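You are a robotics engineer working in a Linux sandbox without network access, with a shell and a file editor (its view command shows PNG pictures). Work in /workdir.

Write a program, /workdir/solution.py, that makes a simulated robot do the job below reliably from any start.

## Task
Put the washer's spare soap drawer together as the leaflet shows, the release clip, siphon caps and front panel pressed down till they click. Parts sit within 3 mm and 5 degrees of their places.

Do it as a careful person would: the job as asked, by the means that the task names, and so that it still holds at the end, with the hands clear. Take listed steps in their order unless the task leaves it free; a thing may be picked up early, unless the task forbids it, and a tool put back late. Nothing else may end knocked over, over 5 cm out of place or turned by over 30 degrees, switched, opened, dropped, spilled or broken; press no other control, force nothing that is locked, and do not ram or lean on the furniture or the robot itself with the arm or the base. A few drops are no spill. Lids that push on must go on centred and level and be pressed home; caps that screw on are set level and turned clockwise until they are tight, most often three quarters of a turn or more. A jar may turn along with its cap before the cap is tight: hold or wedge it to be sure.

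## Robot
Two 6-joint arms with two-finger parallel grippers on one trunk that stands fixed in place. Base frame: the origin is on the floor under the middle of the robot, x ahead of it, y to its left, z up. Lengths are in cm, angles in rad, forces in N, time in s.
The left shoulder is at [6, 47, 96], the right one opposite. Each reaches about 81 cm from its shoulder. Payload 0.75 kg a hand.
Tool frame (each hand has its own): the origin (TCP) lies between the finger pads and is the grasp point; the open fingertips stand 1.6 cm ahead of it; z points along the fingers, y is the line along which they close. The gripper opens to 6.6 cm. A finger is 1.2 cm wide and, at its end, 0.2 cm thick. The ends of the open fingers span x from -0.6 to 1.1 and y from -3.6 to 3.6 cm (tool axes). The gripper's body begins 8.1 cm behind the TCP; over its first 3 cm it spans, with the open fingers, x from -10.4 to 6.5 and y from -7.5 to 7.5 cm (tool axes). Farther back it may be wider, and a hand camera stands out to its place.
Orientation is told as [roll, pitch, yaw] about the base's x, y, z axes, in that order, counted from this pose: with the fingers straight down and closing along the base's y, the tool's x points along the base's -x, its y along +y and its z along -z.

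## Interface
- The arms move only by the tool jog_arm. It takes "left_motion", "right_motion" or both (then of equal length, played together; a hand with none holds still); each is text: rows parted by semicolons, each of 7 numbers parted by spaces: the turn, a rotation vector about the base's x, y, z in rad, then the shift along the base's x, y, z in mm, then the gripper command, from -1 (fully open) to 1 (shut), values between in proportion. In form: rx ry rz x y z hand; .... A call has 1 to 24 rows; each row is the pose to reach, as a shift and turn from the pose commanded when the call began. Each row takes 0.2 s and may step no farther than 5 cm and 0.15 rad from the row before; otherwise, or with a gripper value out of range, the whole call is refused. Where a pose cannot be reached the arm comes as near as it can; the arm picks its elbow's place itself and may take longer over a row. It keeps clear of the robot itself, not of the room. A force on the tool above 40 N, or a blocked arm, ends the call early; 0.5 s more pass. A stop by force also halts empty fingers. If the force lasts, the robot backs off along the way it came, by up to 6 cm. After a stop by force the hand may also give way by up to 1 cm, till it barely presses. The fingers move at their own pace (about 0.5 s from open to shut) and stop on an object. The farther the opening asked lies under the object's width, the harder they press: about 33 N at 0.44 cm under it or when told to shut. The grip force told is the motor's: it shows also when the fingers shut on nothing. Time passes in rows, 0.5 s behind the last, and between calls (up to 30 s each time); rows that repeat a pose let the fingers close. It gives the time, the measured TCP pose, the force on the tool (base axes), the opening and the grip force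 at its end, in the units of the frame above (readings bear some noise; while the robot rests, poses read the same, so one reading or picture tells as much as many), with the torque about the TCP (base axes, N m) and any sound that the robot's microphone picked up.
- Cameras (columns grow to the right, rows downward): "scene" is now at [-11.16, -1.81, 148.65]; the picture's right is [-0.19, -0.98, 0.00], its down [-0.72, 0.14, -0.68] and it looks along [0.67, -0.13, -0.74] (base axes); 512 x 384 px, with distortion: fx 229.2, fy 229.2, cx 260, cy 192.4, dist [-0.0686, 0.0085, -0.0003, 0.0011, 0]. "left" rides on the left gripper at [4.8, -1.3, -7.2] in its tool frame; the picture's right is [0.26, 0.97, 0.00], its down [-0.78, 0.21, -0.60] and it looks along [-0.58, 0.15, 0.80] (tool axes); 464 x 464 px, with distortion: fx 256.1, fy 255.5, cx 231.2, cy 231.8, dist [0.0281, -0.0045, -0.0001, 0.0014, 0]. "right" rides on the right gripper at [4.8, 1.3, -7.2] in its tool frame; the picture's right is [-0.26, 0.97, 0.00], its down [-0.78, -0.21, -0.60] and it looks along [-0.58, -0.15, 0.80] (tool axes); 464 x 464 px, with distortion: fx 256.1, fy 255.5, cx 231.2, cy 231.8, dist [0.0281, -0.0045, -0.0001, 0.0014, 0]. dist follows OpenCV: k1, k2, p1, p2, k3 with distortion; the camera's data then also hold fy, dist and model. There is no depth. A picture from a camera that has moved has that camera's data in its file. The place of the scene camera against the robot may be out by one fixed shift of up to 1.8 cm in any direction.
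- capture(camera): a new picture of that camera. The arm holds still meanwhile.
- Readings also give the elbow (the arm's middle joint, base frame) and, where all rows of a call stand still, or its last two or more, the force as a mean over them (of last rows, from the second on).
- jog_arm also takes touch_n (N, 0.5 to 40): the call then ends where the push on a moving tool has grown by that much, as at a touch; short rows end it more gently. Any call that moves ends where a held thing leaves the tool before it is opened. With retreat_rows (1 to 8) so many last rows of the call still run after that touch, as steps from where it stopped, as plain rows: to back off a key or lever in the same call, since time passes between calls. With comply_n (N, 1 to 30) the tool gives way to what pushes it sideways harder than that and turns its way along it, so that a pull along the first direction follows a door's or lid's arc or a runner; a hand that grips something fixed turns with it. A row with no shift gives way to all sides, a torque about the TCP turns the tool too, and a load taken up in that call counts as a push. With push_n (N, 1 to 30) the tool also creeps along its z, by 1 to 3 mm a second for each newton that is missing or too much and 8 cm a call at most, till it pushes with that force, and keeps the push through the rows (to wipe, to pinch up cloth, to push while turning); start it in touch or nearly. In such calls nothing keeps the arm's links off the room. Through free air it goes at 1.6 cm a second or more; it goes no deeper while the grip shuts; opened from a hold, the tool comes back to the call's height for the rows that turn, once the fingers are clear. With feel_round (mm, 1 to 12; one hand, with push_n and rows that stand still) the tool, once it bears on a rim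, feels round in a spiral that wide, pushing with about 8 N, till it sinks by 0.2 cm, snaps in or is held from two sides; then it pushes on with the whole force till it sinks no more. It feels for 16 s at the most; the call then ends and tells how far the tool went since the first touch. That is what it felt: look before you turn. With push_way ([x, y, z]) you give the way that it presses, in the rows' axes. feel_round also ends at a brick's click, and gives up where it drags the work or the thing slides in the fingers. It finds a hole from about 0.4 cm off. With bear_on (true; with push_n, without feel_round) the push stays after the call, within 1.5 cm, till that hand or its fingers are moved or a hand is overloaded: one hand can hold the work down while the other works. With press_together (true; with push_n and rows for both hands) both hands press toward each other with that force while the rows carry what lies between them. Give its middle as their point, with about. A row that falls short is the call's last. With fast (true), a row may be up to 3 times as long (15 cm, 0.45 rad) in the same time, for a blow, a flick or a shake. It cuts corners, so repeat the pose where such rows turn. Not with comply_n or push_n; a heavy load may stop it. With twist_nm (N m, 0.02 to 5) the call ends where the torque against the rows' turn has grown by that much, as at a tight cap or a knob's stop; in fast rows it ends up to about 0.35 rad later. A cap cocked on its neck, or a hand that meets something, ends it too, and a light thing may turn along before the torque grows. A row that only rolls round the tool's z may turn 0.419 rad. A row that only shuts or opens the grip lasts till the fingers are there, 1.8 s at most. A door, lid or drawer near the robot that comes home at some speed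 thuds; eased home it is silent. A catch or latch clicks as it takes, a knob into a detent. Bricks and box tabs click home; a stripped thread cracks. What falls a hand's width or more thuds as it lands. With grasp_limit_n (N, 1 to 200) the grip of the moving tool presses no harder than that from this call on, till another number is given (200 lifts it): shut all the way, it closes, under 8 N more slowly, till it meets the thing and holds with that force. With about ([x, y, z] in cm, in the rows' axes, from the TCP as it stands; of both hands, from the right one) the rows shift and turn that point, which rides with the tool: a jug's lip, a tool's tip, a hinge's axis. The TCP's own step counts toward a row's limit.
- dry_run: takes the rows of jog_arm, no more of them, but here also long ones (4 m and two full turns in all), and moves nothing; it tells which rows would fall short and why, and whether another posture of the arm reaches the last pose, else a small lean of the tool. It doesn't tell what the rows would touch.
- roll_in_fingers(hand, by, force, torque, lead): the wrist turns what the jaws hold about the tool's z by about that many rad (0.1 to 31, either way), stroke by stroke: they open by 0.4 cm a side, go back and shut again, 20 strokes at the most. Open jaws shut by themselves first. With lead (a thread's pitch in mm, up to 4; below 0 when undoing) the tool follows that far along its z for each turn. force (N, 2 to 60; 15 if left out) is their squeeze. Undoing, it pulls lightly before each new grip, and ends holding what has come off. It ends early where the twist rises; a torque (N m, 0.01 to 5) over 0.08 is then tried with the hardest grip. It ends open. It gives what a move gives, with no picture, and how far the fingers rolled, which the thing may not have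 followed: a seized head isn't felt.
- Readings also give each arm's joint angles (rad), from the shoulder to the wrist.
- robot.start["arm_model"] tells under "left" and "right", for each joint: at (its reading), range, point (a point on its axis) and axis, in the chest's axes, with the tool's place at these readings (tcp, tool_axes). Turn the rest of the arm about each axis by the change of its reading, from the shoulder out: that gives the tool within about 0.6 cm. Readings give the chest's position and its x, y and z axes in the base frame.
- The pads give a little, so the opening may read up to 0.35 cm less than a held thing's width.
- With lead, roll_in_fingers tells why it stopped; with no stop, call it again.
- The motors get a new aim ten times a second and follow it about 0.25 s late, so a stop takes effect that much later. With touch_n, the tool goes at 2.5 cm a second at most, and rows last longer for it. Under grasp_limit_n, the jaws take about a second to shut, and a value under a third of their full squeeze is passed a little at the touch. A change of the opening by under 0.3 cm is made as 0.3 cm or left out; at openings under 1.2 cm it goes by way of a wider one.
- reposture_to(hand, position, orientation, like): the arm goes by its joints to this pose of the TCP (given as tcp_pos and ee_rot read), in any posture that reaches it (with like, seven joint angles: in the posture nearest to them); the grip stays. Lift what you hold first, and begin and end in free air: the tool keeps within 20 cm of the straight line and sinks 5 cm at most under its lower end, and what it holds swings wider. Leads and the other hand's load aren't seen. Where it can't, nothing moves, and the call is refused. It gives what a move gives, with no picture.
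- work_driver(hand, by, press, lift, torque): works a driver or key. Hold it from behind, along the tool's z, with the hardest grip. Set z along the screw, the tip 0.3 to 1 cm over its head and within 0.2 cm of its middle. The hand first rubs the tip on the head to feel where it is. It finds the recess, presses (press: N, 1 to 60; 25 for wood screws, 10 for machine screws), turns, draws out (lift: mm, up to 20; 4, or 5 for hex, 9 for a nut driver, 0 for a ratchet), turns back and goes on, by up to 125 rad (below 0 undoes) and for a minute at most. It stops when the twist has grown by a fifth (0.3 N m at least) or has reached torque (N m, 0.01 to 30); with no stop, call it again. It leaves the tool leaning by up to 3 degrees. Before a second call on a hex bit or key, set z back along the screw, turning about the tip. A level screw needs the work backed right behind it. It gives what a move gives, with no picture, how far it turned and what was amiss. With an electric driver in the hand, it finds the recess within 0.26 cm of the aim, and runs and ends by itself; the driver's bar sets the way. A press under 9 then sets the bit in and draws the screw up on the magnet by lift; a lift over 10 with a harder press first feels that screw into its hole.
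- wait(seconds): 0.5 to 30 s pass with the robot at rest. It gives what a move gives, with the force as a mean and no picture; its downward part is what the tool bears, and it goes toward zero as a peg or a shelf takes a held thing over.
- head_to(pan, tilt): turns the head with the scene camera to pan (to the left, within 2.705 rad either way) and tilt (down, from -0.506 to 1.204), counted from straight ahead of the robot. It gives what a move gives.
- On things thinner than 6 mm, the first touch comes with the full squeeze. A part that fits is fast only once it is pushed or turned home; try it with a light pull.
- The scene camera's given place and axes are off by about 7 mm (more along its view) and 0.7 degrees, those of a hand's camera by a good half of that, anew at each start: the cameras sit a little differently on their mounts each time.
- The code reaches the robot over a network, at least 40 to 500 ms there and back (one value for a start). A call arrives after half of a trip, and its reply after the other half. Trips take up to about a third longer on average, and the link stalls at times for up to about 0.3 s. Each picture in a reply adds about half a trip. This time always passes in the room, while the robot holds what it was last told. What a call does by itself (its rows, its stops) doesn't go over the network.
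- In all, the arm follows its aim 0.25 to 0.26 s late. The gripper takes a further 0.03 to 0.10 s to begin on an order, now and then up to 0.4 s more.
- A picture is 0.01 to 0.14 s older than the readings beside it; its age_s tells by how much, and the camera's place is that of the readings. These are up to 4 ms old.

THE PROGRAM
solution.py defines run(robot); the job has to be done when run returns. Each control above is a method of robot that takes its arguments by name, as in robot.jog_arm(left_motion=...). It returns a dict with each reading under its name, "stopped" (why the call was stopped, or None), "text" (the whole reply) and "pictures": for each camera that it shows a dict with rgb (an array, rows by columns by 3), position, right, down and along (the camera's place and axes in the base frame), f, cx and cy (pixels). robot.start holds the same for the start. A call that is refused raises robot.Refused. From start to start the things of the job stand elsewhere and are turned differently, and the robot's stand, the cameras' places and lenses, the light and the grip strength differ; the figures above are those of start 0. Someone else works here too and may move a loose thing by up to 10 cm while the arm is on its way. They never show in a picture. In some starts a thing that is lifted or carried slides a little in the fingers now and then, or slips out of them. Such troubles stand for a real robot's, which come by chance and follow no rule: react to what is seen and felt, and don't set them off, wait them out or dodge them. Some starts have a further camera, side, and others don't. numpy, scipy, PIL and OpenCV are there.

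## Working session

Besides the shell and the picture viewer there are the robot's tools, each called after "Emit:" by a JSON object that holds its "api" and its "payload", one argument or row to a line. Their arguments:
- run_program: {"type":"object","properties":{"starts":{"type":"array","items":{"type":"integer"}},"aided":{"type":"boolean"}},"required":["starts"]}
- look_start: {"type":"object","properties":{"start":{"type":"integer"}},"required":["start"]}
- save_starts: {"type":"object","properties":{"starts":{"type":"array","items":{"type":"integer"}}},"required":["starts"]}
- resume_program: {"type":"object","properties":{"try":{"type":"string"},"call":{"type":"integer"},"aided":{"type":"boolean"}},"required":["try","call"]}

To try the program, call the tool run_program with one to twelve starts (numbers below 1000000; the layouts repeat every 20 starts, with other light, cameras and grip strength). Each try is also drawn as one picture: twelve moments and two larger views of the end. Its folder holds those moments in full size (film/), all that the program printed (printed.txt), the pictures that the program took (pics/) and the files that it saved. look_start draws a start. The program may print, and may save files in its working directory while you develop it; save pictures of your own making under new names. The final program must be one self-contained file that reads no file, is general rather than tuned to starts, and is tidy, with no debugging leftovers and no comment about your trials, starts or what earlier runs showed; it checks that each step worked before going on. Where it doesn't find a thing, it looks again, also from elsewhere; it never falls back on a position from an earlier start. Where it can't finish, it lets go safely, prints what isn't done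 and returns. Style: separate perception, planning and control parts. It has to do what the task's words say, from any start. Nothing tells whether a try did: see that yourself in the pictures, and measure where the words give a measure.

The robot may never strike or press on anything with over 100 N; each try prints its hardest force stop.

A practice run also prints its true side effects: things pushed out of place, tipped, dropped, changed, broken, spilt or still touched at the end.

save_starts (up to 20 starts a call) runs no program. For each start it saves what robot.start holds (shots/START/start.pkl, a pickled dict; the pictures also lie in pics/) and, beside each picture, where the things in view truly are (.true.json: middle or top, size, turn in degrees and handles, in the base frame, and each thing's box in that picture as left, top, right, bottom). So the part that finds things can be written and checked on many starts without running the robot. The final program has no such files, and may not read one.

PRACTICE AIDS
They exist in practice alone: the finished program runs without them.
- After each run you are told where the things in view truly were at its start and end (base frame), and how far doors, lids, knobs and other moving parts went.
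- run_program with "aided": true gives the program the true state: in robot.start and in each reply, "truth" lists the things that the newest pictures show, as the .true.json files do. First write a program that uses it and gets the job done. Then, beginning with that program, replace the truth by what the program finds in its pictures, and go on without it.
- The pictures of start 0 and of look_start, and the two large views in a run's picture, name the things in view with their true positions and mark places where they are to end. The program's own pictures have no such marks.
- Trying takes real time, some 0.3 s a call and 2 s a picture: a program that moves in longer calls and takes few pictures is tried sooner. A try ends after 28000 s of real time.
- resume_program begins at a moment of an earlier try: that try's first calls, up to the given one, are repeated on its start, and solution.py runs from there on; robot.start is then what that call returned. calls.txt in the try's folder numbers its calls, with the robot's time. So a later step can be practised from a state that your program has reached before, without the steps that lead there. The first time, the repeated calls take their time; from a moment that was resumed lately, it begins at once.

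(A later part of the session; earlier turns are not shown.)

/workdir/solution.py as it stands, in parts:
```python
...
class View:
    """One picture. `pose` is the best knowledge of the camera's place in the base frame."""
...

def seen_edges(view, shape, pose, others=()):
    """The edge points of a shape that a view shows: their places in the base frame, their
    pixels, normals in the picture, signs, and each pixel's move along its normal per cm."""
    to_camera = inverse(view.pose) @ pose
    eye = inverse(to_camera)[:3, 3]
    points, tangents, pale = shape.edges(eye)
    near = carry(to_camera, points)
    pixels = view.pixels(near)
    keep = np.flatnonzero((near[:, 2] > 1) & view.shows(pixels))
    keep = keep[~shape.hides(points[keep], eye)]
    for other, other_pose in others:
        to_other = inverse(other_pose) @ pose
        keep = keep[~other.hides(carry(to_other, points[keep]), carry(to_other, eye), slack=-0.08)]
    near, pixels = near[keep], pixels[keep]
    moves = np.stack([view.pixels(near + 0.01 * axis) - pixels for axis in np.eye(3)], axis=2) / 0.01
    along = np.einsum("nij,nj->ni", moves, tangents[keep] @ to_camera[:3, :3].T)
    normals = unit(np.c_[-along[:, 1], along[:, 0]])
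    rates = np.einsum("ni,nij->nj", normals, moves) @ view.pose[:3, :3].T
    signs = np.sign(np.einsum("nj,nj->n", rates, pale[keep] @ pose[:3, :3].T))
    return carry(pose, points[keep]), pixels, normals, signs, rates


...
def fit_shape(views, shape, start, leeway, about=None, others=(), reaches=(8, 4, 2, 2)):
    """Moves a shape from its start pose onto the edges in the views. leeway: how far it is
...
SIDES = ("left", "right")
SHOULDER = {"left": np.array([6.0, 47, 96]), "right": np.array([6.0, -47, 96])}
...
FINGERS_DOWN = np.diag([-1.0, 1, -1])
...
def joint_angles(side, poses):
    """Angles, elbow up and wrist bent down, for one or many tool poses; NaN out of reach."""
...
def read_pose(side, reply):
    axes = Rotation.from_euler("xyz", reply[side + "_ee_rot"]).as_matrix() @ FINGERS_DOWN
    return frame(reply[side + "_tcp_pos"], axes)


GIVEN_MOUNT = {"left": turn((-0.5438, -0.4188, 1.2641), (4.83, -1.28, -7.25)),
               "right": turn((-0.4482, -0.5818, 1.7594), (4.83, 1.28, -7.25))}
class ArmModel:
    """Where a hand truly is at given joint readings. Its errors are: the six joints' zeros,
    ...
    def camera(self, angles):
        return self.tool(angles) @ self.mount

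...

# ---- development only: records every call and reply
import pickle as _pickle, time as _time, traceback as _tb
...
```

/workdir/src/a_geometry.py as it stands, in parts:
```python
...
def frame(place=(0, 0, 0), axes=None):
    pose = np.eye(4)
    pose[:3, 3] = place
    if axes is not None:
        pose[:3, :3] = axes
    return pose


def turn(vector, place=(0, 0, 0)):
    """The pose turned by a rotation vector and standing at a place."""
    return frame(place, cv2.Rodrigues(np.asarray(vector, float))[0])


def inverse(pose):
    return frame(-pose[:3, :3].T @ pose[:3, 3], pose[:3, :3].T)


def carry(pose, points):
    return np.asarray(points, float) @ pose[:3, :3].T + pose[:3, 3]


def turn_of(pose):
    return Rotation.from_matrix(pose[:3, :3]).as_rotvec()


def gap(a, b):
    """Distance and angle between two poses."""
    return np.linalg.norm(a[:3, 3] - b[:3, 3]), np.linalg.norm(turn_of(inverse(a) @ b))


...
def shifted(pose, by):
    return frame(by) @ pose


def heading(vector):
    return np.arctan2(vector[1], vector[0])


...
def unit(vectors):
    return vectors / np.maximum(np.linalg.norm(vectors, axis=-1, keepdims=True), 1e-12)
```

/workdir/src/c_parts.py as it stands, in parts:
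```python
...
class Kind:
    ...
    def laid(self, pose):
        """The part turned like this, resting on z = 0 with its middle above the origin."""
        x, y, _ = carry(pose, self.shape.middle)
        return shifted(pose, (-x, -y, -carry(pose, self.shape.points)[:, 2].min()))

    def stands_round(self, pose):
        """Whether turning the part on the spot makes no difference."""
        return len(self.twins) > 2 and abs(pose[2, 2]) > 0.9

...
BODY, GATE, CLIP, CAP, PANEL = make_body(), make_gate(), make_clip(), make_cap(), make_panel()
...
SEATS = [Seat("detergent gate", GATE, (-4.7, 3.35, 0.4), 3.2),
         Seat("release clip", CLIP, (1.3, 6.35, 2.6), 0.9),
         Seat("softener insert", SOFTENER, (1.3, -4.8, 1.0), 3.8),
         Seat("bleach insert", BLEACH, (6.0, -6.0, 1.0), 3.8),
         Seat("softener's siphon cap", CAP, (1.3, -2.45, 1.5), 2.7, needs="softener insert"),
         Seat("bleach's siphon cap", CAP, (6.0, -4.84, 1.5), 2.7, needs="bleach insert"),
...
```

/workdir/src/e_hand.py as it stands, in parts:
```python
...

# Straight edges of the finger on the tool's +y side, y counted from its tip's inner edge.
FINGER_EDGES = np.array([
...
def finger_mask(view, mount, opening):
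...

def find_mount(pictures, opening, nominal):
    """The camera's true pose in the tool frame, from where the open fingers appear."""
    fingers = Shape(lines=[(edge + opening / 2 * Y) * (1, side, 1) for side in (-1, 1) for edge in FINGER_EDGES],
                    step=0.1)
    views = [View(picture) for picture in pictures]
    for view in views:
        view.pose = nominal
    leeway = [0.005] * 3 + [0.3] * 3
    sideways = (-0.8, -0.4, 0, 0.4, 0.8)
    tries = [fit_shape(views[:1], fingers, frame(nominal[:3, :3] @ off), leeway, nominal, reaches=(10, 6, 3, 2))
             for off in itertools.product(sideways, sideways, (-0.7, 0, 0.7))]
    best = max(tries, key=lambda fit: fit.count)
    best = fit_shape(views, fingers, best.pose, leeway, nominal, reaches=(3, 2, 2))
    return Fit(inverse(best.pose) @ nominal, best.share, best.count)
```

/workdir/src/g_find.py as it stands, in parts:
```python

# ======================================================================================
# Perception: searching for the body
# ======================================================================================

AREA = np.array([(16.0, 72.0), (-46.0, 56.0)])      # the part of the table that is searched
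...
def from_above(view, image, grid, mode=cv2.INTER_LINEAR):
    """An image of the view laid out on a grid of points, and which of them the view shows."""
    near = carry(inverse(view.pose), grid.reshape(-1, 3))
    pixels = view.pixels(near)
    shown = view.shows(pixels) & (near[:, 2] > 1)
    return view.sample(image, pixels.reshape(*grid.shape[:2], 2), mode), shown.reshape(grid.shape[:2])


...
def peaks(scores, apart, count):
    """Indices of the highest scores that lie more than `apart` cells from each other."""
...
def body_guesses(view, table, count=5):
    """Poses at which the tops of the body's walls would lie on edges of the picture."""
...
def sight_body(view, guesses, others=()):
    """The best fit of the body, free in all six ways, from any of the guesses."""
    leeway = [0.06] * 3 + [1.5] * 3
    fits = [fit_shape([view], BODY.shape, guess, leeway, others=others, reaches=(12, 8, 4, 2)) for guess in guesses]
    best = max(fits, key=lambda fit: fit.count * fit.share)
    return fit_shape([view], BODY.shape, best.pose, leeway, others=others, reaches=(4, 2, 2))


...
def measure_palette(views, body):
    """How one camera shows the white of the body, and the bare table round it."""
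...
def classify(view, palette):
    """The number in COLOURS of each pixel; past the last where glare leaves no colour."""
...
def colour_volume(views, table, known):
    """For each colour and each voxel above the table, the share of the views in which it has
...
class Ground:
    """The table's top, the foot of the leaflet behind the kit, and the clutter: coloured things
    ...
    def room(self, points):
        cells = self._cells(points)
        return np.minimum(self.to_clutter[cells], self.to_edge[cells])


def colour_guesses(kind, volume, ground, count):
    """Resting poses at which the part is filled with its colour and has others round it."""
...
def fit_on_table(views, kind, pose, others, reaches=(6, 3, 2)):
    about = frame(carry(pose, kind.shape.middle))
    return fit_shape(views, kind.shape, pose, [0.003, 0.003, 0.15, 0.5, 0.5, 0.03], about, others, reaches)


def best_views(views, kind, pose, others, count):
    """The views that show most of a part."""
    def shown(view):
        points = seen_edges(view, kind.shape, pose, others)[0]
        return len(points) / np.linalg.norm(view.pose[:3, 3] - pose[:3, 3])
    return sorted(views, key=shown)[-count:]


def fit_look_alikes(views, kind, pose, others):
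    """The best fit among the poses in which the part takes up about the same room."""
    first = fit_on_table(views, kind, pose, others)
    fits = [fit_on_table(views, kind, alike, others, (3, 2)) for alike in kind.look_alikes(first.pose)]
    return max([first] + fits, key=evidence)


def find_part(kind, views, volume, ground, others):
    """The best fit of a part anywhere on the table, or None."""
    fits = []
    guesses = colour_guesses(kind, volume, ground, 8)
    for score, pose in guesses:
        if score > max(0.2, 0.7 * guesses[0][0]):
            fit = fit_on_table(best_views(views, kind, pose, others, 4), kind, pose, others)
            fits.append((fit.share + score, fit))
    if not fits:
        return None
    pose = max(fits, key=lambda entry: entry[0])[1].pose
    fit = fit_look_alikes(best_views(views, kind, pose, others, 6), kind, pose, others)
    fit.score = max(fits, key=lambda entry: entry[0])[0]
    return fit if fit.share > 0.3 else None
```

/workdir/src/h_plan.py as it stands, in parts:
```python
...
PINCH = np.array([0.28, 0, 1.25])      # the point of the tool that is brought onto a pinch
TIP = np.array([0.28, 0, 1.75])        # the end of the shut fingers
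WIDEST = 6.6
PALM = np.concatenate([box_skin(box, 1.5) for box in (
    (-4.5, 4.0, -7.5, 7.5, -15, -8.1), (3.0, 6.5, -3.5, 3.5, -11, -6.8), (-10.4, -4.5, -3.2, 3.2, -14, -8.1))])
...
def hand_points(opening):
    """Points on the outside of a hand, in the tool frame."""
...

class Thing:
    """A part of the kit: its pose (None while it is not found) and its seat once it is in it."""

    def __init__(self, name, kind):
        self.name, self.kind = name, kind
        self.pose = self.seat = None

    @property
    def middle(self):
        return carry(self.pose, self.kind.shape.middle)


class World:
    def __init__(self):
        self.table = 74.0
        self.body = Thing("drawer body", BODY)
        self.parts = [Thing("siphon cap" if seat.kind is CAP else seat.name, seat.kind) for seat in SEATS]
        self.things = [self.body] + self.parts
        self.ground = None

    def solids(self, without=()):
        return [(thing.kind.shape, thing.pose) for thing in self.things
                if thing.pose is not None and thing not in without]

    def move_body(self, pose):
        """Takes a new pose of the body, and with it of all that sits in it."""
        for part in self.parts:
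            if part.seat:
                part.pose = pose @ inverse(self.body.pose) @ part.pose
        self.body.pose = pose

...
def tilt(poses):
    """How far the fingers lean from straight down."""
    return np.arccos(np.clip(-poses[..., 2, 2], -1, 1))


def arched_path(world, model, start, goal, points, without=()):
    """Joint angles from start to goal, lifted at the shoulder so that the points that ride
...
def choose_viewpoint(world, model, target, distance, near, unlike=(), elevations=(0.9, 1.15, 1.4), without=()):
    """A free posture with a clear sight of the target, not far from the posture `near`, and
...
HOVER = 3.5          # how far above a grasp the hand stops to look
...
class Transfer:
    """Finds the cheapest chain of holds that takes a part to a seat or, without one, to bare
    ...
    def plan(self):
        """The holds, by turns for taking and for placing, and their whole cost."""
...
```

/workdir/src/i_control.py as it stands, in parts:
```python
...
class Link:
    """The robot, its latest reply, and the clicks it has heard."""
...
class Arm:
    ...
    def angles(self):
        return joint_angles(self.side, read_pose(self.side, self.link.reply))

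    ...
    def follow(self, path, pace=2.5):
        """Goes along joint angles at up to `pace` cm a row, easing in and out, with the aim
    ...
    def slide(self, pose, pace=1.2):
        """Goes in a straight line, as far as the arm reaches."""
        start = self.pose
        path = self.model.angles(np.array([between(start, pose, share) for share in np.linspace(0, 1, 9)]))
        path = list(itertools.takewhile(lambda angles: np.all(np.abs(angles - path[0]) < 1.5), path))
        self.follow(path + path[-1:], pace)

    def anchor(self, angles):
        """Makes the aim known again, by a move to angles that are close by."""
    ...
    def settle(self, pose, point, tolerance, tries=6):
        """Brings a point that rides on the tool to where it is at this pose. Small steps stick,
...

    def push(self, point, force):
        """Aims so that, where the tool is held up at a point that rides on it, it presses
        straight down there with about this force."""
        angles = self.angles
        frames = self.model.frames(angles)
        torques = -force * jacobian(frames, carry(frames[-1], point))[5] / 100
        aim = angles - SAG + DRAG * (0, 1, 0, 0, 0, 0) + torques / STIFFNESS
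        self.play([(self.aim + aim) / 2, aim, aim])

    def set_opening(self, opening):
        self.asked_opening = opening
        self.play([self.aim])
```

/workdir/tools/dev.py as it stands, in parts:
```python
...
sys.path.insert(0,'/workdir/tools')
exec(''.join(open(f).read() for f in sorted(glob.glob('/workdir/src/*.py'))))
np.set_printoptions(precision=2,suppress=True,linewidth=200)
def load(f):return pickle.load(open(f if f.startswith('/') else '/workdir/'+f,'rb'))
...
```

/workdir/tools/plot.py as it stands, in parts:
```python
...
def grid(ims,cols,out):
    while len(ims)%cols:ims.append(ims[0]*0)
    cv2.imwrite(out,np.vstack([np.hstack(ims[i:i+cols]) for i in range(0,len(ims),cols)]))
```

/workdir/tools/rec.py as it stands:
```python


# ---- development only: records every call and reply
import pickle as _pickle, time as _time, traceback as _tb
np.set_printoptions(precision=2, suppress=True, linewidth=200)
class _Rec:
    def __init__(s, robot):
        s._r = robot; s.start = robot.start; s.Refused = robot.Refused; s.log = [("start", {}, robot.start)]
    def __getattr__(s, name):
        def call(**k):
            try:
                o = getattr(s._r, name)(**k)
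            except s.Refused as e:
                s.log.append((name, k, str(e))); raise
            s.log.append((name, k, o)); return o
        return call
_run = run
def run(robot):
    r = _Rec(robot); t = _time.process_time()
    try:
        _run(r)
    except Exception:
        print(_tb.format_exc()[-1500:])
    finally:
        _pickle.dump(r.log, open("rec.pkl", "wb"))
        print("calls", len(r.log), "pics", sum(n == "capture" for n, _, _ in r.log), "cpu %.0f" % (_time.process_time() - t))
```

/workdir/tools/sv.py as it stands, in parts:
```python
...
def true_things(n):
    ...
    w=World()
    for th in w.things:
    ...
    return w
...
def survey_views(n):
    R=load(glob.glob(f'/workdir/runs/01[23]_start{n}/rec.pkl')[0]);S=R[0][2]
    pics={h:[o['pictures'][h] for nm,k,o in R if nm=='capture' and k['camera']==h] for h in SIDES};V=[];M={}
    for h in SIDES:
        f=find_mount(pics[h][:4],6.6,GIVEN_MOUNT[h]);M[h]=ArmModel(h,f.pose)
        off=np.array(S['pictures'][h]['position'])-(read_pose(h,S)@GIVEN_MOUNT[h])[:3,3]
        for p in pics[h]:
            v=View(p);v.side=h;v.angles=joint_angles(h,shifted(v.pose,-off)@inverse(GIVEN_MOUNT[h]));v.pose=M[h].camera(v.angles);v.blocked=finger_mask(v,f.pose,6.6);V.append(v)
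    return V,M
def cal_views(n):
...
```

View /workdir/v/a.png

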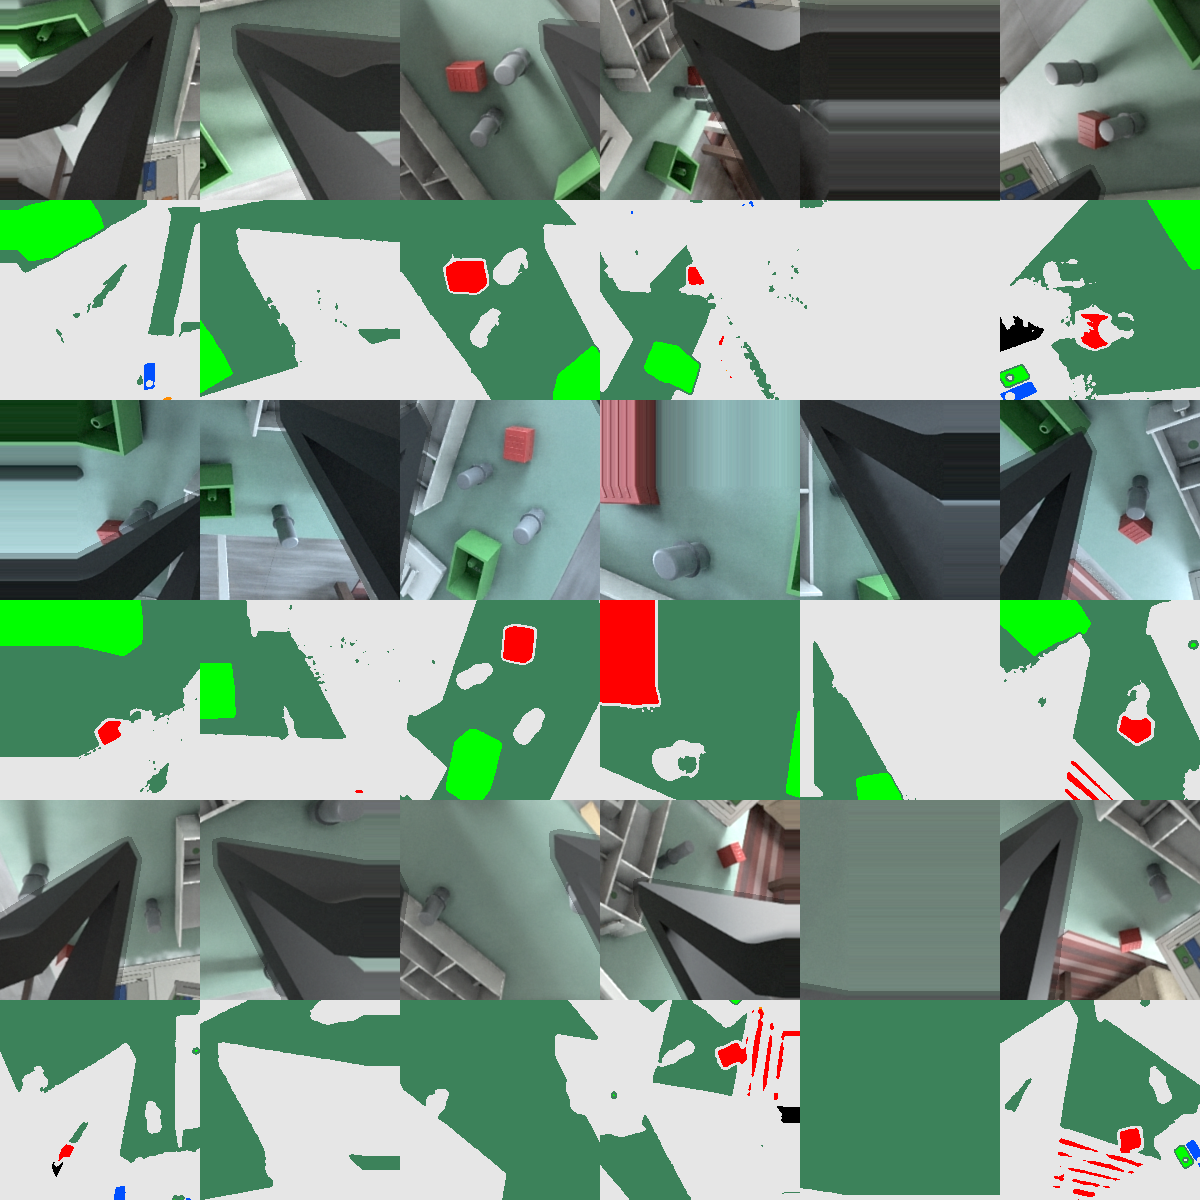

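```bash
cd /workdir; python3 - <<'E'
p='src/g_find.py';s=open(p).read()
a=s.index('def find_part')
s=s[:a]+'''def find_part(kind, views, volume, ground, others):
    """The best fit of a part anywhere on the table, or None."""
    guesses = colour_guesses(kind, volume, ground, 14)
    tries = [(score, fit_on_table(best_views(views, kind, pose, others, 4), kind, pose, others))
             for score, pose in guesses if score > max(0.15, 0.5 * guesses[0][0])]
    if not tries:
        return None
    pose = max(tries, key=lambda entry: entry[0] + 2 * entry[1].share)[1].pose
    fit = fit_look_alikes(best_views(views, kind, pose, others, 6), kind, pose, others)
    return fit if fit.share > 0.38 else None
'''
open(p,'w').write(s)
E
cat > src/h_eyes.py <<'E'


# ======================================================================================
# Perception: what stands where, kept up to date from the hands' cameras
# ======================================================================================

class Thing:
    """A part of the kit: its pose (None while it is not found), where it was last seen,
    the views that show it at that pose, and its seat once it is in it."""

    def __init__(self, name, kind):
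        self.name, self.kind = name, kind
        self.pose = self.last_seen = self.seat = None
        self.views = []

    @property
    def middle(self):
        return carry(self.pose, self.kind.shape.middle)

    def lose(self):
        if self.pose is not None:
            self.last_seen = self.middle
        self.pose, self.seat, self.views = None, None, []


class Eyes:
    def __init__(self, link, arms, world):
        self.link, self.arms, self.world = link, arms, world
        start = link.robot.start
        self.offsets = {side: start["pictures"][side]["position"] - (read_pose(side, start) @ GIVEN_MOUNT[side])[:3, 3]
                        for side in SIDES}
        self.palettes, self.sightings, self.body_moves = {}, [], 0

    def look(self, arm):
        view = View(self.link.call("capture", camera=arm.side)["pictures"][arm.side])
        view.side, view.opening = arm.side, arm.opening
        view.angles = joint_angles(arm.side, shifted(view.pose, -self.offsets[arm.side]) @ inverse(GIVEN_MOUNT[arm.side]))
        self.update(view)
        return view

    def update(self, view):
        """Brings a view in line with what is known of its camera."""
        model = self.arms[view.side].model
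        view.pose, view.tool = model.camera(view.angles), model.tool(view.angles)
        view.blocked = finger_mask(view, model.mount, view.opening)
        if view.side in self.palettes:
            view.labels = classify(view, self.palettes[view.side])

    def search_body(self, view):
        """Seeks the body anywhere in a view, and notes the sighting for the calibration."""
        body = self.world.body
        guesses = body_guesses(view, self.world.table) + ([] if body.pose is None else [body.pose])
        fit = sight_body(view, guesses)
        if fit.share < 0.6 or fit.count < 250:
            return False
        self.body_moves += body.pose is not None and gap(body.pose, fit.pose)[0] > 4
        self.sightings.append((view.side, view.angles, inverse(view.pose) @ fit.pose, self.body_moves))
        body.pose = turn(Z * heading(fit.pose[:3, 0]), (*fit.pose[:2, 3], self.world.table))
        return True

    def calibrate(self, views):
        """Learns the cameras' mounts, the arms' errors, the table's height and the colours."""
        for arm in self.arms.values():
            mount = find_mount([view for view in views if view.side == arm.side][:5], GIVEN_MOUNT[arm.side])
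            arm.model = ArmModel(arm.side, mount.pose)
        models, self.world.table, places = calibrate(self.models, self.sightings, self.world.table)
        self.world.body.pose = places[self.body_moves]
        for side, arm in self.arms.items():
            arm.model = models[side]
            own = [view for view in views if view.side == side]
            for view in own:
                self.update(view)
            self.palettes[side] = measure_palette(own, self.world.body.pose)
            for view in own:
                self.update(view)

    @property
    def models(self):
        return {side: arm.model for side, arm in self.arms.items()}

    def find_parts(self, views, remap=False):
        """Seeks the missing parts: the coloured ones first, as the pale ones are harder to tell."""
        world, volume = self.world, None
        missing = [part for part in world.parts if part.pose is None]
        for part in sorted(missing, key=lambda part: (part.kind.colour == "pale", part.kind is CAP)):
            known = [thing for thing in world.things if thing.pose is not None]
            if volume is None or part.kind.colour == "pale":
                volume = colour_volume(views, world.table, known)
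                if remap:
                    world.ground = Ground(volume, world.table, known)
            fit = find_part(part.kind, views, volume, world.ground, world.solids())
            if fit:
                part.pose, part.views = fit.pose, best_views(views, part.kind, fit.pose, world.solids(), 4)

    def confirm(self, part, view):
        """Whether a close view shows a loose part about where it was; refines its pose."""
        others = self.world.solids([part])
        fit = fit_on_table([view], part.kind, part.pose, others, (14, 8, 4, 2))
        if fit.share < 0.35 or part.kind.gap(fit.pose, part.pose)[0] > 1.2:
            return False
        if part.kind.gap(fit.pose, part.pose)[0] > 0.3:
            part.views = []
        part.views = part.views[-3:] + [view]
        part.pose = fit_look_alikes(part.views, part.kind, fit.pose, others).pose
        return True

    def track_body(self, view):
        """Whether a view shows the body about where it was; refines its pose."""
        body = self.world.body
        level = turn(Z * heading(body.pose[:3, 0]), (*body.pose[:2, 3], self.world.table))
        leeway = [0.004, 0.004, 0.04, 0.5, 0.5, 0.08]
        fits = [fit_shape([view], BODY.shape, level, leeway, others=self.world.solids([body]), reaches=reaches)
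                for reaches in ((4, 2, 2), (14, 8, 4, 2, 2))]
        fit = max(fits, key=lambda fit: fit.count)
        if fit.share > 0.5 and fit.count > 60:
            self.world.move_body(fit.pose)
            return True
        return False

    def track_held(self, part, view, held, on_table=False):
        """The pose in the tool's frame of a part that was last held at `held`, or None."""
        centre = carry(held, part.kind.shape.middle)
        others = self.world.solids([part])
        if on_table:
            fits = [fit_on_table([view], part.kind, view.tool @ held, others, reaches) for reaches in ((4, 2, 2), (14, 8, 4, 2))]
        else:
            about = view.tool @ frame(PINCH)
            fits = [fit_shape([view], part.kind.shape, view.tool @ held, leeway, about, others, reaches)
                    for leeway, reaches in (([0.02, 0.02, 0.02, 0.05, 0.04, 0.05], (3, 2, 2)),
                                            ([0.03, 0.2, 0.03, 0.5, 0.06, 0.5], (16, 10, 6, 3, 2)))]
        fit = fits[0] if fits[0].count > 0.85 * fits[1].count else fits[1]
        return inverse(view.tool) @ fit.pose if fit.share > 0.3 else None

    def seating(self, part, seat, views):
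        """A part's pose in the frame of its seat, or None if it is not seen there."""
        home = self.world.body.pose @ seat.pose
        leeway = [0.03, 0.03, 0.03, 0.12, 0.12, 0.3]
        fits = [fit_shape(views, part.kind.shape, shifted(home, lift * Z), leeway, others=self.world.solids([part]),
                          reaches=(5, 3, 2)) for lift in np.arange(0, seat.guided + 0.3, 0.35)]
        fit = max(fits, key=evidence)
        return inverse(home) @ fit.pose if fit.share > 0.35 else None
E
git mv 2>/dev/null; mv src/h_plan.py src/i_plan.py; mv src/i_control.py src/j_control.py
python3 - <<'E'
p='/workdir/src/i_plan.py';s=open(p).read()
a=s.index('class Thing');b=s.index('class World')
s=s[:a]+s[b:];open(p,'w').write(s)
p='/workdir/src/e_hand.py';s=open(p).read()
s=s.replace('def find_mount(pictures, opening, nominal):','def find_mount(views, nominal):').replace("(edge + opening / 2 * Y)","(edge + WIDEST / 2 * Y)").replace('''    views = [View(picture) for picture in pictures]
    for view in views:
        view.pose = nominal
''','''    views = [copy.copy(view) for view in views]
    for view in views:
        view.pose, view.blocked = nominal, np.zeros_like(view.blocked)
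''').replace("# Straight edges of the finger","WIDEST = 6.6\n# Straight edges of the finger")
open(p,'w').write(s)
p='/workdir/src/i_plan.py';s=open(p).read();s=s.replace("WIDEST = 6.6\n","");open(p,'w').write(s)
p='/workdir/src/a_geometry.py';s=open(p).read();s="import copy\n"+s;open(p,'w').write(s)
p='/workdir/tools/sv.py';s=open(p).read();s=s.replace("find_mount(pics[h][:4],6.6,GIVEN_MOUNT[h])","find_mount([View(p) for p in pics[h][:4]],GIVEN_MOUNT[h])");open(p,'w').write(s)
E
cat > src/k_job.py <<'E'


# ======================================================================================
# The job
# ======================================================================================

OUTWARD = {"left": 1, "right": -1}


class Setback(Exception):
    """A step did not go as planned; the things are looked at anew."""


class Job:
    def __init__(self, robot):
        self.link, self.world = Link(robot), World()
        self.arms = {side: Arm(self.link, side, ArmModel(side, GIVEN_MOUNT[side])) for side in SIDES}
        self.eyes = Eyes(self.link, self.arms, self.world)
        self.busy = set(SIDES)              # the arms that are not parked
        self.load = self.held = None        # the part in a hand, and its pose in the tool's frame

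    # ---- getting about

    def travel(self, arm, goal, parking=False):
        """Takes a hand, with what it holds, over everything to the goal's joint angles."""
        if not parking:
            for side in self.busy - {arm.side}:
                self.park(self.arms[side])
            self.busy.add(arm.side)
        if arm.adrift:
            arm.anchor(arm.angles)
        points = hand_points(round(max(arm.opening, arm.asked_opening), 1))
        if self.load:
            points = np.concatenate([points, carry(self.held, self.load.kind.skin)])
        path = arched_path(self.world, arm.model, arm.angles, goal, points, [self.load])
        if path is None:
            raise Setback("no free way")
        arm.follow(path, 2.5 if self.load else 3.5)

    def park(self, arm):
        self.travel(arm, joint_angles(arm.side, frame((26, 38 * OUTWARD[arm.side], 103), FINGERS_DOWN)), parking=True)
        self.busy.discard(arm.side)

    def look_at(self, arm, target, distance, unlike=(), **options):
        goal = choose_viewpoint(self.world, arm.model, np.array(target, float), distance, arm.angles,
                                [view.pose for view in unlike], **options)
        if goal is None:
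            return []
        arm.asked_opening = WIDEST
        self.travel(arm, goal)
        return [self.eyes.look(arm)]

    # ---- finding things

    def survey(self):
        """Each hand looks at the body and round it from several sides."""
        world, views = self.world, []
        for side, arm in self.arms.items():
            own, out = [], OUTWARD[side]
            for x, y in ((46, 5 + 4 * out), (42, 20 * out), (50, -5 * out), (32, 0), (52, 28 * out)):
                if world.body.pose is None:
                    own += self.look_at(arm, (x, y, world.table), 32, own)
                    self.eyes.search_body(own[-1])
            if world.body.pose is None:
                raise Setback("the drawer's body is not to be seen")
            for number, (x, y, distance) in enumerate(((-4, 3, 30), (-14, 14, 26), (2, 16, 26), (-14, 2, 26), (0, 0, 22),
                                                       (-4, 8, 24), (-6, 0, 26), (-4, 6, 28), (-6, 4, 24), (-3, 3, 26))):
                if number < 6 or sum(sighting[0] == side for sighting in self.eyes.sightings) < 6:
                    for view in self.look_at(arm, world.body.middle + (x, y * out, 0), distance, own):
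                        self.eyes.search_body(view)
                        own.append(view)
            views += own
        self.eyes.calibrate(views)
        self.eyes.find_parts(views, remap=True)
        self.search(views)

    def search(self, views=()):
        """Looks, each time where least has been seen, till all things are found."""
        world, views = self.world, list(views)
        for turn_number in range(14):
            missing = [thing for thing in world.things if thing.pose is None]
            if not missing:
                return
            spot = least_seen(world, views, missing[0].last_seen)
            sides = sorted(SIDES, key=lambda side: np.linalg.norm(spot - SHOULDER[side]) - 10 * (side in self.busy))
            views += (self.look_at(self.arms[sides[0]], spot, 22, views[-2:], elevations=(1.15, 1.4))
                      or self.look_at(self.arms[sides[1]], spot, 24, views[-2:]))
            if len(views) > 2:
                self.eyes.find_parts(views)

    # ---- taking and placing

    def pick(self, part, hold):
        arm, world = self.arms[hold.side], self.world
        arm.asked_opening = hold.opening
        self.travel(arm, arm.model.angles(shifted(hold.tool, HOVER * Z)))
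        if not self.eyes.confirm(part, self.eyes.look(arm)):
            part.lose()
            raise Setback(f"the {part.name} is no longer there")
        shift, angle = part.kind.gap(part.pose, hold.pose)
        print("  seen", round(shift, 2), round(angle, 3))
        if shift > 0.6 or angle > 0.15:
            raise Setback(f"the {part.name} stands otherwise")
        tool = part.pose @ hold.twin @ hold.grasp.pose
        arm.settle(shifted(tool, HOVER * Z), PINCH, 0.15)
        miss = arm.lower(tool, PINCH)
        arm.set_opening(0)
        print("  miss", miss, "opening", arm.opening, hold.grasp.width)
        held = None
        if abs(arm.opening - hold.grasp.width + 0.1) < 0.4:
            held = self.eyes.track_held(part, self.eyes.look(arm), inverse(arm.pose) @ part.pose, on_table=True)
        if held is None:
            self.let_go(arm, hold.opening, HOVER)
            part.lose()
            raise Setback(f"the {part.name} is not in the fingers")
        self.load, self.held, part.views = part, held, []
        arm.rise(HOVER)

    def let_go(self, arm, opening, rise):
        arm.set_opening(opening)
        if self.load:
            self.load.pose, self.load = arm.pose @ self.held, None
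        arm.rise(rise)

    def look_at_load(self, arm):
        view = self.eyes.look(arm)
        held = self.eyes.track_held(self.load, view, self.held)
        if held is None:
            raise Setback(f"the {self.load.name} is not seen in the fingers")
        print("  held change", (inverse(self.held) @ held)[:3, 3], turn_of(inverse(self.held) @ held) * 57.3)
        self.held, self.load.pose = held, view.tool @ held
        return view

    def set_down(self, hold):
        arm, part = self.arms[hold.side], self.load

        def tool(height):
            return shifted(hold.pose @ hold.twin, height * Z) @ inverse(self.held)

        self.travel(arm, arm.model.angles(tool(HOVER)))
        self.look_at_load(arm)
        arm.settle(tool(1.2), self.held[:3, 3], 0.2)
        print("  down", arm.lower(tool(-0.15), self.held[:3, 3]), arm.force)
        self.let_go(arm, hold.opening, HOVER)
        part.pose = part.kind.rested(part.pose, self.world.table)

    def insert(self, seat, hold):
        arm, part, world = self.arms[hold.side], self.load, self.world

        def tool(height):
            return shifted(world.body.pose @ seat.pose @ hold.twin, height * Z) @ inverse(self.held)

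        def miss():
            return (arm.pose @ self.held)[:3, 3] - (world.body.pose @ seat.pose)[:3, 3]

        def look():
            before = world.body.pose
            if not self.eyes.track_body(self.look_at_load(arm)):
                raise Setback("the drawer's body is no longer there")
            print("  body change", (world.body.pose - before)[:3, 3], "miss", miss())

        self.travel(arm, arm.model.angles(tool(seat.guided + 2.5)))
        look()
        for _ in range(4):
            arm.settle(tool(seat.guided + 0.45), self.held[:3, 3], 0.05)
            look()
            if np.linalg.norm(miss()[:2]) < 0.08:
                break
        print("  lower", arm.lower(tool(hold.drop), self.held[:3, 3], trace=True), arm.force)
        clicks = self.link.clicks
        if not hold.drop:
            for force in (8, 14, 20, 26, 32, 38) if part.kind.clicks else (5,):
                arm.push(self.held[:3, 3], force)
                print("  push", force, miss(), arm.force, self.link.clicks)
                if self.link.clicks > clicks:
                    break
        self.eyes.look(arm)
        arm.push(self.held[:3, 3], 0)
        self.let_go(arm, hold.grasp.loose, seat.guided + 1 - hold.drop)
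        part.pose, part.seat = world.body.pose @ seat.pose, seat
        view = self.eyes.look(arm)
        print("  tracked", self.eyes.track_body(view))
        found = self.eyes.seating(part, seat, [view])
        print("  seating", found is not None and (found[:3, 3], turn_of(found) * 57.3))

    def fill(self, seat):
        world = self.world
        for _ in range(6):
            self.search()
            loose = [part for part in world.parts if part.kind is seat.kind and part.pose is not None and not part.seat]
            plans = [(part, *Transfer(world, self.eyes.models, part, seat).plan()) for part in loose]
            part, holds, cost = min(plans, key=lambda plan: plan[2])
            print(seat.name, round(cost, 1), [(hold.side, round(57.3 * tilt(hold.tool)), hold.grasp.width, hold.drop) for hold in holds])
            if not holds:
                return
            try:
                self.pick(part, holds[0])
                if len(holds) > 2:
                    self.set_down(holds[1])
                else:
                    return self.insert(seat, holds[1])
            except Setback as setback:
                print(setback)
                if self.load:
                    raise


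def run(robot):
    job = Job(robot)
    job.survey()
    for seat in SEATS:
        job.fill(seat)
    for arm in job.arms.values():
        job.park(arm)
E
python3 - <<'E'
p='/workdir/src/j_control.py';s=open(p).read()
s=s.replace('''    def push(self, point, force):''','''    def lower(self, pose, point, trace=False):
        """Sinks straight to a pose in short steps, steering a point that rides on the tool.
        Ends early where the tool is held up. Returns the miss."""
        target, lag = carry(pose, point), 0.0
        for _ in range(30):
            miss = carry(self.pose, point) - target
            if miss[2] < 0.08 or lag > 0.6:
                break
            step = min(0.5, max(0.12, miss[2]))
            aside = 0.4 * miss[:2] * (np.linalg.norm(miss[:2]) > 0.06)
            self.shift((*-aside, -step))
            lag = max(0, lag + step - miss[2] + (carry(self.pose, point) - target)[2])
            if trace:
                print("   ", carry(self.pose, point) - target, round(lag, 2), self.force)
        return miss

    def rise(self, height):
        self.slide(shifted(self.pose, height * Z))

    def push(self, point, force):''')
open(p,'w').write(s)
p='/workdir/src/c_parts.py';s=open(p).read()
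s=s.replace('''    def stands_round''','''    def rested(self, pose, table):
        """The pose in which the part comes to rest when it is let go just above the table."""
        ups = [twin[:3, :3] @ rest[2, :3] for rest in self.rests for twin in self.twins]
        up = pose[:3, :3] @ max(ups, key=lambda up: up @ pose[2, :3])
        level = turn(unit(np.cross(up, Z)) * np.arccos(min(1, up[2]))) @ pose
        return shifted(self.laid(level), (*carry(pose, self.shape.middle)[:2], table))

    def stands_round''')
open(p,'w').write(s)
p='/workdir/src/i_plan.py';s=open(p).read()
s=s.replace('''

# ======================================================================================
# Planning: grasps, and''','''

def least_seen(world, views, near=None):
    """The spot of the table that the views have shown least, of those not far from `near`."""
    ground = world.ground
    spots = ground.grid[::4, ::4]
    wanted = (ground.room(spots) > 1).astype(float)
    reach = 28 if near is None else 8
    near = world.body.middle if near is None else near
    wanted *= np.exp(-0.5 * (np.linalg.norm((spots - near)[..., :2], axis=2) / reach) ** 2)
    for view in views:
        shown = from_above(view, view.labels, spots + 2 * Z, cv2.INTER_NEAREST)[1]
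        wanted *= 1 - 0.5 * shown * (np.linalg.norm(spots - view.pose[:3, 3], axis=2) < 34)
    return spots[peaks(cv2.GaussianBlur(wanted, (0, 0), 2), 0, 1)[0]] + 2 * Z


# ======================================================================================
# Planning: grasps, and''')
open(p,'w').write(s)
E
cat > tools/mk.sh <<'E'
cd /workdir; cat src/*.py "$@" tools/rec.py > solution.py; python3 -c "import ast;ast.parse(open('solution.py').read())"
E
sh tools/mk.sh
```

```text
(no output)
```

Emit:
{"api": "run_program", "payload": {
  "starts": [3],
  "aided": true
}}

```text
start 3: the program ran to its end; ended at 202 s after 90 calls; force stops 0; side effects: soap catch is still touched; picture: runs/014_start3/film.png
truly, at the start (base frame, cm): soap drawer body middle [49.1, 7.1, 76.4], turned -87.0 degrees; softener insert middle [42.0, 25.6, 75.9], turned 54.0 degrees; bleach insert middle [31.1, 18.1, 75.9], turned -136.0 degrees; liquid detergent gate middle [58.6, 27.3, 76.8], turned 79.0 degrees; siphon cap middle [53.4, -4.7, 76.4], turned 18.0 degrees; siphon cap middle [46.4, -16.9, 76.4], turned -20.0 degrees; release clip middle [62.2, -16.2, 75.1], turned -43.0 degrees; drawer front panel middle [31.9, 1.9, 77.6], turned -113.0 degrees; almond nougat box middle [35.0, 35.0, 75.3], turned -88.0 degrees; saffron tin middle [49.5, 35.5, 75.2], turned -95.0 degrees; olive soap box middle [34.0, 43.8, 75.7], turned -88.0 degrees; sewing kit tin middle [48.0, 44.0, 75.2], turned -92.0 degrees; soap drawer leaflet middle [77.5, 5.7, 87.3], turned -90.0 degrees
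truly, at the end (base frame, cm): soap drawer body middle [49.1, 7.1, 76.4], turned -87.0 degrees; softener insert middle [42.0, 25.6, 75.9], turned 54.0 degrees; bleach insert middle [31.1, 18.1, 75.9], turned -136.0 degrees; liquid detergent gate middle [52.2, 11.9, 77.2], turned 93.0 degrees; siphon cap middle [53.4, -4.7, 76.4], turned 18.0 degrees; siphon cap middle [46.4, -16.9, 76.4], turned -20.0 degrees; release clip middle [62.0, -16.2, 78.1], turned -42.0 degrees; drawer front panel middle [31.9, 1.9, 77.6], turned -113.0 degrees; soap drawer leaflet middle [77.5, 5.7, 87.3], turned -90.0 degrees; olive soap box middle [34.0, 43.8, 75.7], turned -88.0 degrees; almond nougat box middle [35.0, 35.0, 75.3], turned -88.0 degrees; brown parcel carton right bottom flap middle [32.0, 59.0, 74.5], turned to -0.0 degrees (shut 90.0, open 0.0); sewing kit tin middle [48.0, 44.0, 75.2], turned -92.0 degrees; saffron tin middle [49.5, 35.5, 75.2], turned -95.0 degrees; brown parcel carton back bottom flap middle [31.6, 62.5, 75.2], turned to 0.0 degrees (shut 90.0, open 0.0); brown parcel carton back wall middle [41.0, 62.5, 75.2], turned to 178.0 degrees (shut 90.0, open 0.0)
truly, parts that move: brown parcel carton right bottom flap turns from 90 (shut) to 0 (open) degrees: -0 at the start, -0 to -0 on the way, -0 at the end; brown parcel carton back wall turns from 90 (shut) to 0 (open) degrees: 178 at the start, 178 to 178 on the way, 178 at the end; brown parcel carton back top flap turns from 90 (shut) to 0 (open) degrees: 0 at the start, 0 to 0 on the way, 0 at the end; brown parcel carton back bottom flap turns from 90 (shut) to 0 (open) degrees: 0 at the start, 0 to 0 on the way, 0 at the end; brown parcel carton right top flap turns from 90 (shut) to 0 (open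) degrees: -0 at the start, -0 to -0 on the way, -0 at the end; brown parcel carton right wall turns from 90 (shut) to 0 (open) degrees: 2 at the start, 2 to 2 on the way, 2 at the end
detergent gate 0.1 [('left', 10, 1.4, 0.0), ('left', 10, 1.4, np.float64(0.0))]
  seen 0.04 0.002
  miss [-0.12  0.08 -0.16] opening 1.3 1.4
  held change [-0.01 -0.02  0.02] [-1.08  0.29 -0.42]
  body change [-0.02  0.02  0.02] miss [-0.09  0.2   5.6 ]
  held change [0.01 0.05 0.02] [ 0.43  0.02 -0.08]
  body change [0.02 0.   0.02] miss [ 0.04 -0.06  3.64]
    [ 0.02 -0.02  3.31] 0.17 [ 2.6 -1.9  3.4]
    [ 0.02 -0.06  2.68] 0.04 [ 0.7 -1.2  3.1]
    [-0.03 -0.02  2.26] 0.12 [ 1.4 -1.7  2.6]
    [-0.05  0.01  1.75] 0.11 [ 1.  -1.3  2.5]
    [-0.03  0.02  1.15] 0.02 [-3.1  1.3  2.5]
    [-0.01  0.    0.79] 0.16 [ 0.9 -1.2  2.8]
    [-0.02  0.02  0.27] 0.14 [0.6 0.3 3.4]
    [-0.05  0.01  0.07] 0.21 [1.2 0.5 5.3]
  lower [-0.05  0.01  0.07] [1.2 0.5 5.3]
  push 5 [-0.01 -0.02  0.05] [ 0.5 -1.1  8.8] 0
  tracked True
  seating (array([-0.  , -0.03,  0.07]), array([-0.1 , -0.02, -0.01]))
release clip 4.1 [('right', 20, 2.4, 0.0), ('right', 20, 2.4, 0.0), ('left', 30, 2.4, 0.0), ('left', 30, 2.4, np.float64(0.0))]
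  seen 0.03 0.016
  miss [ 0.04  0.06 -0.05] opening 2.31 2.4
Traceback (most recent call last):
  File "solution.py", line 1695, in run
    _run(r)
    ~~~~^^^
  File "solution.py", line 1672, in run
    job.fill(seat)
    ~~~~~~~~^^^^^^
  File "solution.py", line 1659, in fill
    self.set_down(holds[1])
    ~~~~~~~~~~~~~^^^^^^^^^^
  File "solution.py", line 1600, in set_down
    self.travel(arm, arm.model.angles(tool(HOVER)))
    ~~~~~~~~~~~^^^^^^^^^^^^^^^^^^^^^^^^^^^^^^^^^^^^
  File "solution.py", line 1495, in travel
    path = arched_path(self.world, arm.model, arm.angles, goal, points, [self.load])
  File "solution.py", line 1058, in arched_path
    line = np.linspace(start, goal, int(swing) + 3)
                                    ~~~^^^^^^^
ValueError: cannot convert float NaN to integer

calls 91 pics 21 cpu 33
```

```bash
cd /workdir; cat > tools/rp.py <<'E'
"""replay(dir, patch=None, src=None): runs the recorded solution (or src) against the recorded replies; returns its namespace"""
import pickle,sys,glob,os,re,traceback,io,contextlib
os.environ['OMP_NUM_THREADS']='1'
import numpy as np,cv2
class End(BaseException):pass
class Fake:
    class Refused(Exception):pass
    def __init__(s,log,upto):s.log=log;s.start=log[0][2];s.i=0;s.upto=upto
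    def __getattr__(s,name):
        def call(**k):
            s.i+=1
            if s.i>=min(len(s.log),s.upto) :raise End('end at %d'%s.i)
            if s.log[s.i][0]!=name:raise End(f'diverged at {s.i}: {name} vs {s.log[s.i][0]}')
            if isinstance(s.log[s.i][2],str):raise s.Refused(s.log[s.i][2])
            return s.log[s.i][2]
        return call
def replay(d,patch=None,src=False,upto=10**9,quiet=True):
    d=glob.glob('/workdir/runs/'+d)[0]
    code=''.join(open(f).read() for f in sorted(glob.glob('/workdir/src/*.py'))) if src else open(d+'/solution.py').read().split('# ---- development only')[0]
    ns={};exec(compile(code,'sol','exec'),ns);f=Fake(pickle.load(open(d+'/rec.pkl','rb')),upto);ns['fake']=f
    J=ns['Job'];i0=J.__init__
    def init(s,r):i0(s,r);ns['job']=s
    J.__init__=init
    if patch:patch(ns)
    np.set_printoptions(precision=2,suppress=True,linewidth=200)
    if quiet:ns['print']=lambda *a,**k:None
    try:ns['run'](f)
    except (End,Exception) as e:
        tb=e.__traceback__;ns['frames']={}
        while tb:ns['frames'][tb.tb_frame.f_code.co_name]=tb.tb_frame.f_locals;tb=tb.tb_next
        print('replay:',repr(e))
    return ns
def overlay(ns,view,items,z=2,crop=None,title=''):
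    im=view.rgb[:,:,::-1].copy();im[view.blocked]*=0.8
    im=np.clip((im/np.percentile(im,99))**0.8*230,0,255)
    im=cv2.resize(im.astype(np.uint8),None,fx=z,fy=z,interpolation=cv2.INTER_CUBIC);allp=[]
    for k,(sh,T) in enumerate(items):
        px=ns['seen_edges'](view,sh,T,[o for j,o in enumerate(items) if j!=k])[1];allp.append(px)
        for u,v in px:cv2.circle(im,(int(((u+.5)*z-.5)*16),int(((v+.5)*z-.5)*16)),11,[(255,255,0),(0,255,255),(255,0,255),(0,0,255)][min(k,3)],-1,cv2.LINE_AA,4)
    if crop:
        c=np.array(crop[1:]) if len(crop)>1 else (allp[0].min(0)+allp[0].max(0))/2 if len(allp[0]) else np.array([232,232])
        im=cv2.getRectSubPix(im,(int(crop[0]*z),)*2,tuple(np.round(c*z)-.5))
    cv2.putText(im,title,(5,16),0,.5,(0,255,255),1);return im
def sheet(ims,cols,out='/workdir/v/a.png'):
    ims=list(ims)
    while len(ims)%cols:ims.append(ims[0]*0)
    cv2.imwrite(out,np.vstack([np.hstack(ims[i:i+cols]) for i in range(0,len(ims),cols)]))
E
cat > /tmp/r1.py <<'E'
import sys;sys.path.insert(0,'/workdir/tools');from rp import *
ns=replay('014_start3');F=ns['frames'];h=F['set_down']['hold'];j=ns['job']
print(h.pose,h.twin,j.held,ns['inverse'](h.grasp.pose),j.arms['right'].model.angles(ns['shifted'](h.tool,[0,0,3.5])),sep='\n')
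print(ns['fake'].log[-1][2]['text'])
E
python3 /tmp/r1.py
```

```text
replay: ValueError('cannot convert float NaN to integer')
[[ 0.   -1.    0.   26.5 ]
 [ 1.    0.    0.    7.5 ]
 [ 0.    0.    1.   73.91]
 [ 0.    0.    0.    1.  ]]
[[1. 0. 0. 0.]
 [0. 1. 0. 0.]
 [0. 0. 1. 0.]
 [0. 0. 0. 1.]]
[[-0.01  0.94  0.33 -0.23]
 [ 1.    0.01  0.01 -0.01]
 [ 0.    0.33 -0.94  2.38]
 [ 0.    0.    0.    1.  ]]
[[ 0.   -0.94  0.34 -0.2 ]
 [-1.   -0.   -0.    0.  ]
 [ 0.   -0.34 -0.94  2.57]
 [ 0.    0.    0.    1.  ]]
[ 1.33  0.93  0.98 -0.35  1.19 -1.65]
time_s: 202.1
left_tcp_pos: [25.72, 38.25, 103.48]
left_ee_rot: [-0.009, -0.023, 0.004]
left_ft_force: [0.3, -0.2, -0.2]
left_ft_torque: [-0.05, -0.09, -0.02]
left_width: 2.09
left_grasp_force: 0.0
left_joint angles: [0.419, -0.489, 0.0, 2.122, -0.002, 1.485, 0.422]
left_elbow: [-2.1, 50.57, 125.32]
right_tcp_pos: [61.7, -16.86, 79.03]
right_ee_rot: [-0.028, 0.316, -2.339]
right_ft_force: [4.1, 0.9, -6.5]
right_ft_torque: [0.02, -0.13, -0.06]
right_width: 2.31
right_grasp_force: 32.7
right_joint angles: [0.454, 1.031, 0.0, 0.819, 0.157, 1.007, 2.724]
right_elbow: [31.9, -34.39, 106.3]
right joints allow a turn about the tool's z of: [0.349, -5.76]
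chest position: [-0.01, 0.01, 96.0]
chest axes: [[1.0, 0.0, 0.0], [0.0, 1.0, 0.0], [0.0, 0.0, 1.0]]
head pan, tilt: [-0.154, 0.871]
```

```bash
cd /workdir; python3 - <<'E'
p='/workdir/src/k_job.py';s=open(p).read()
s=s.replace('''        tool = part.pose @ hold.twin @ hold.grasp.pose
''','''        part.pose = part.pose @ hold.twin
        tool = part.pose @ hold.grasp.pose
''').replace("hold.grasp.width, hold.drop) for","hold.grasp.width, float(hold.drop)) for").replace("trace=True","trace=part.kind.clicks")
open(p,'w').write(s)
E
sh tools/mk.sh
```

```text
(no output)
```

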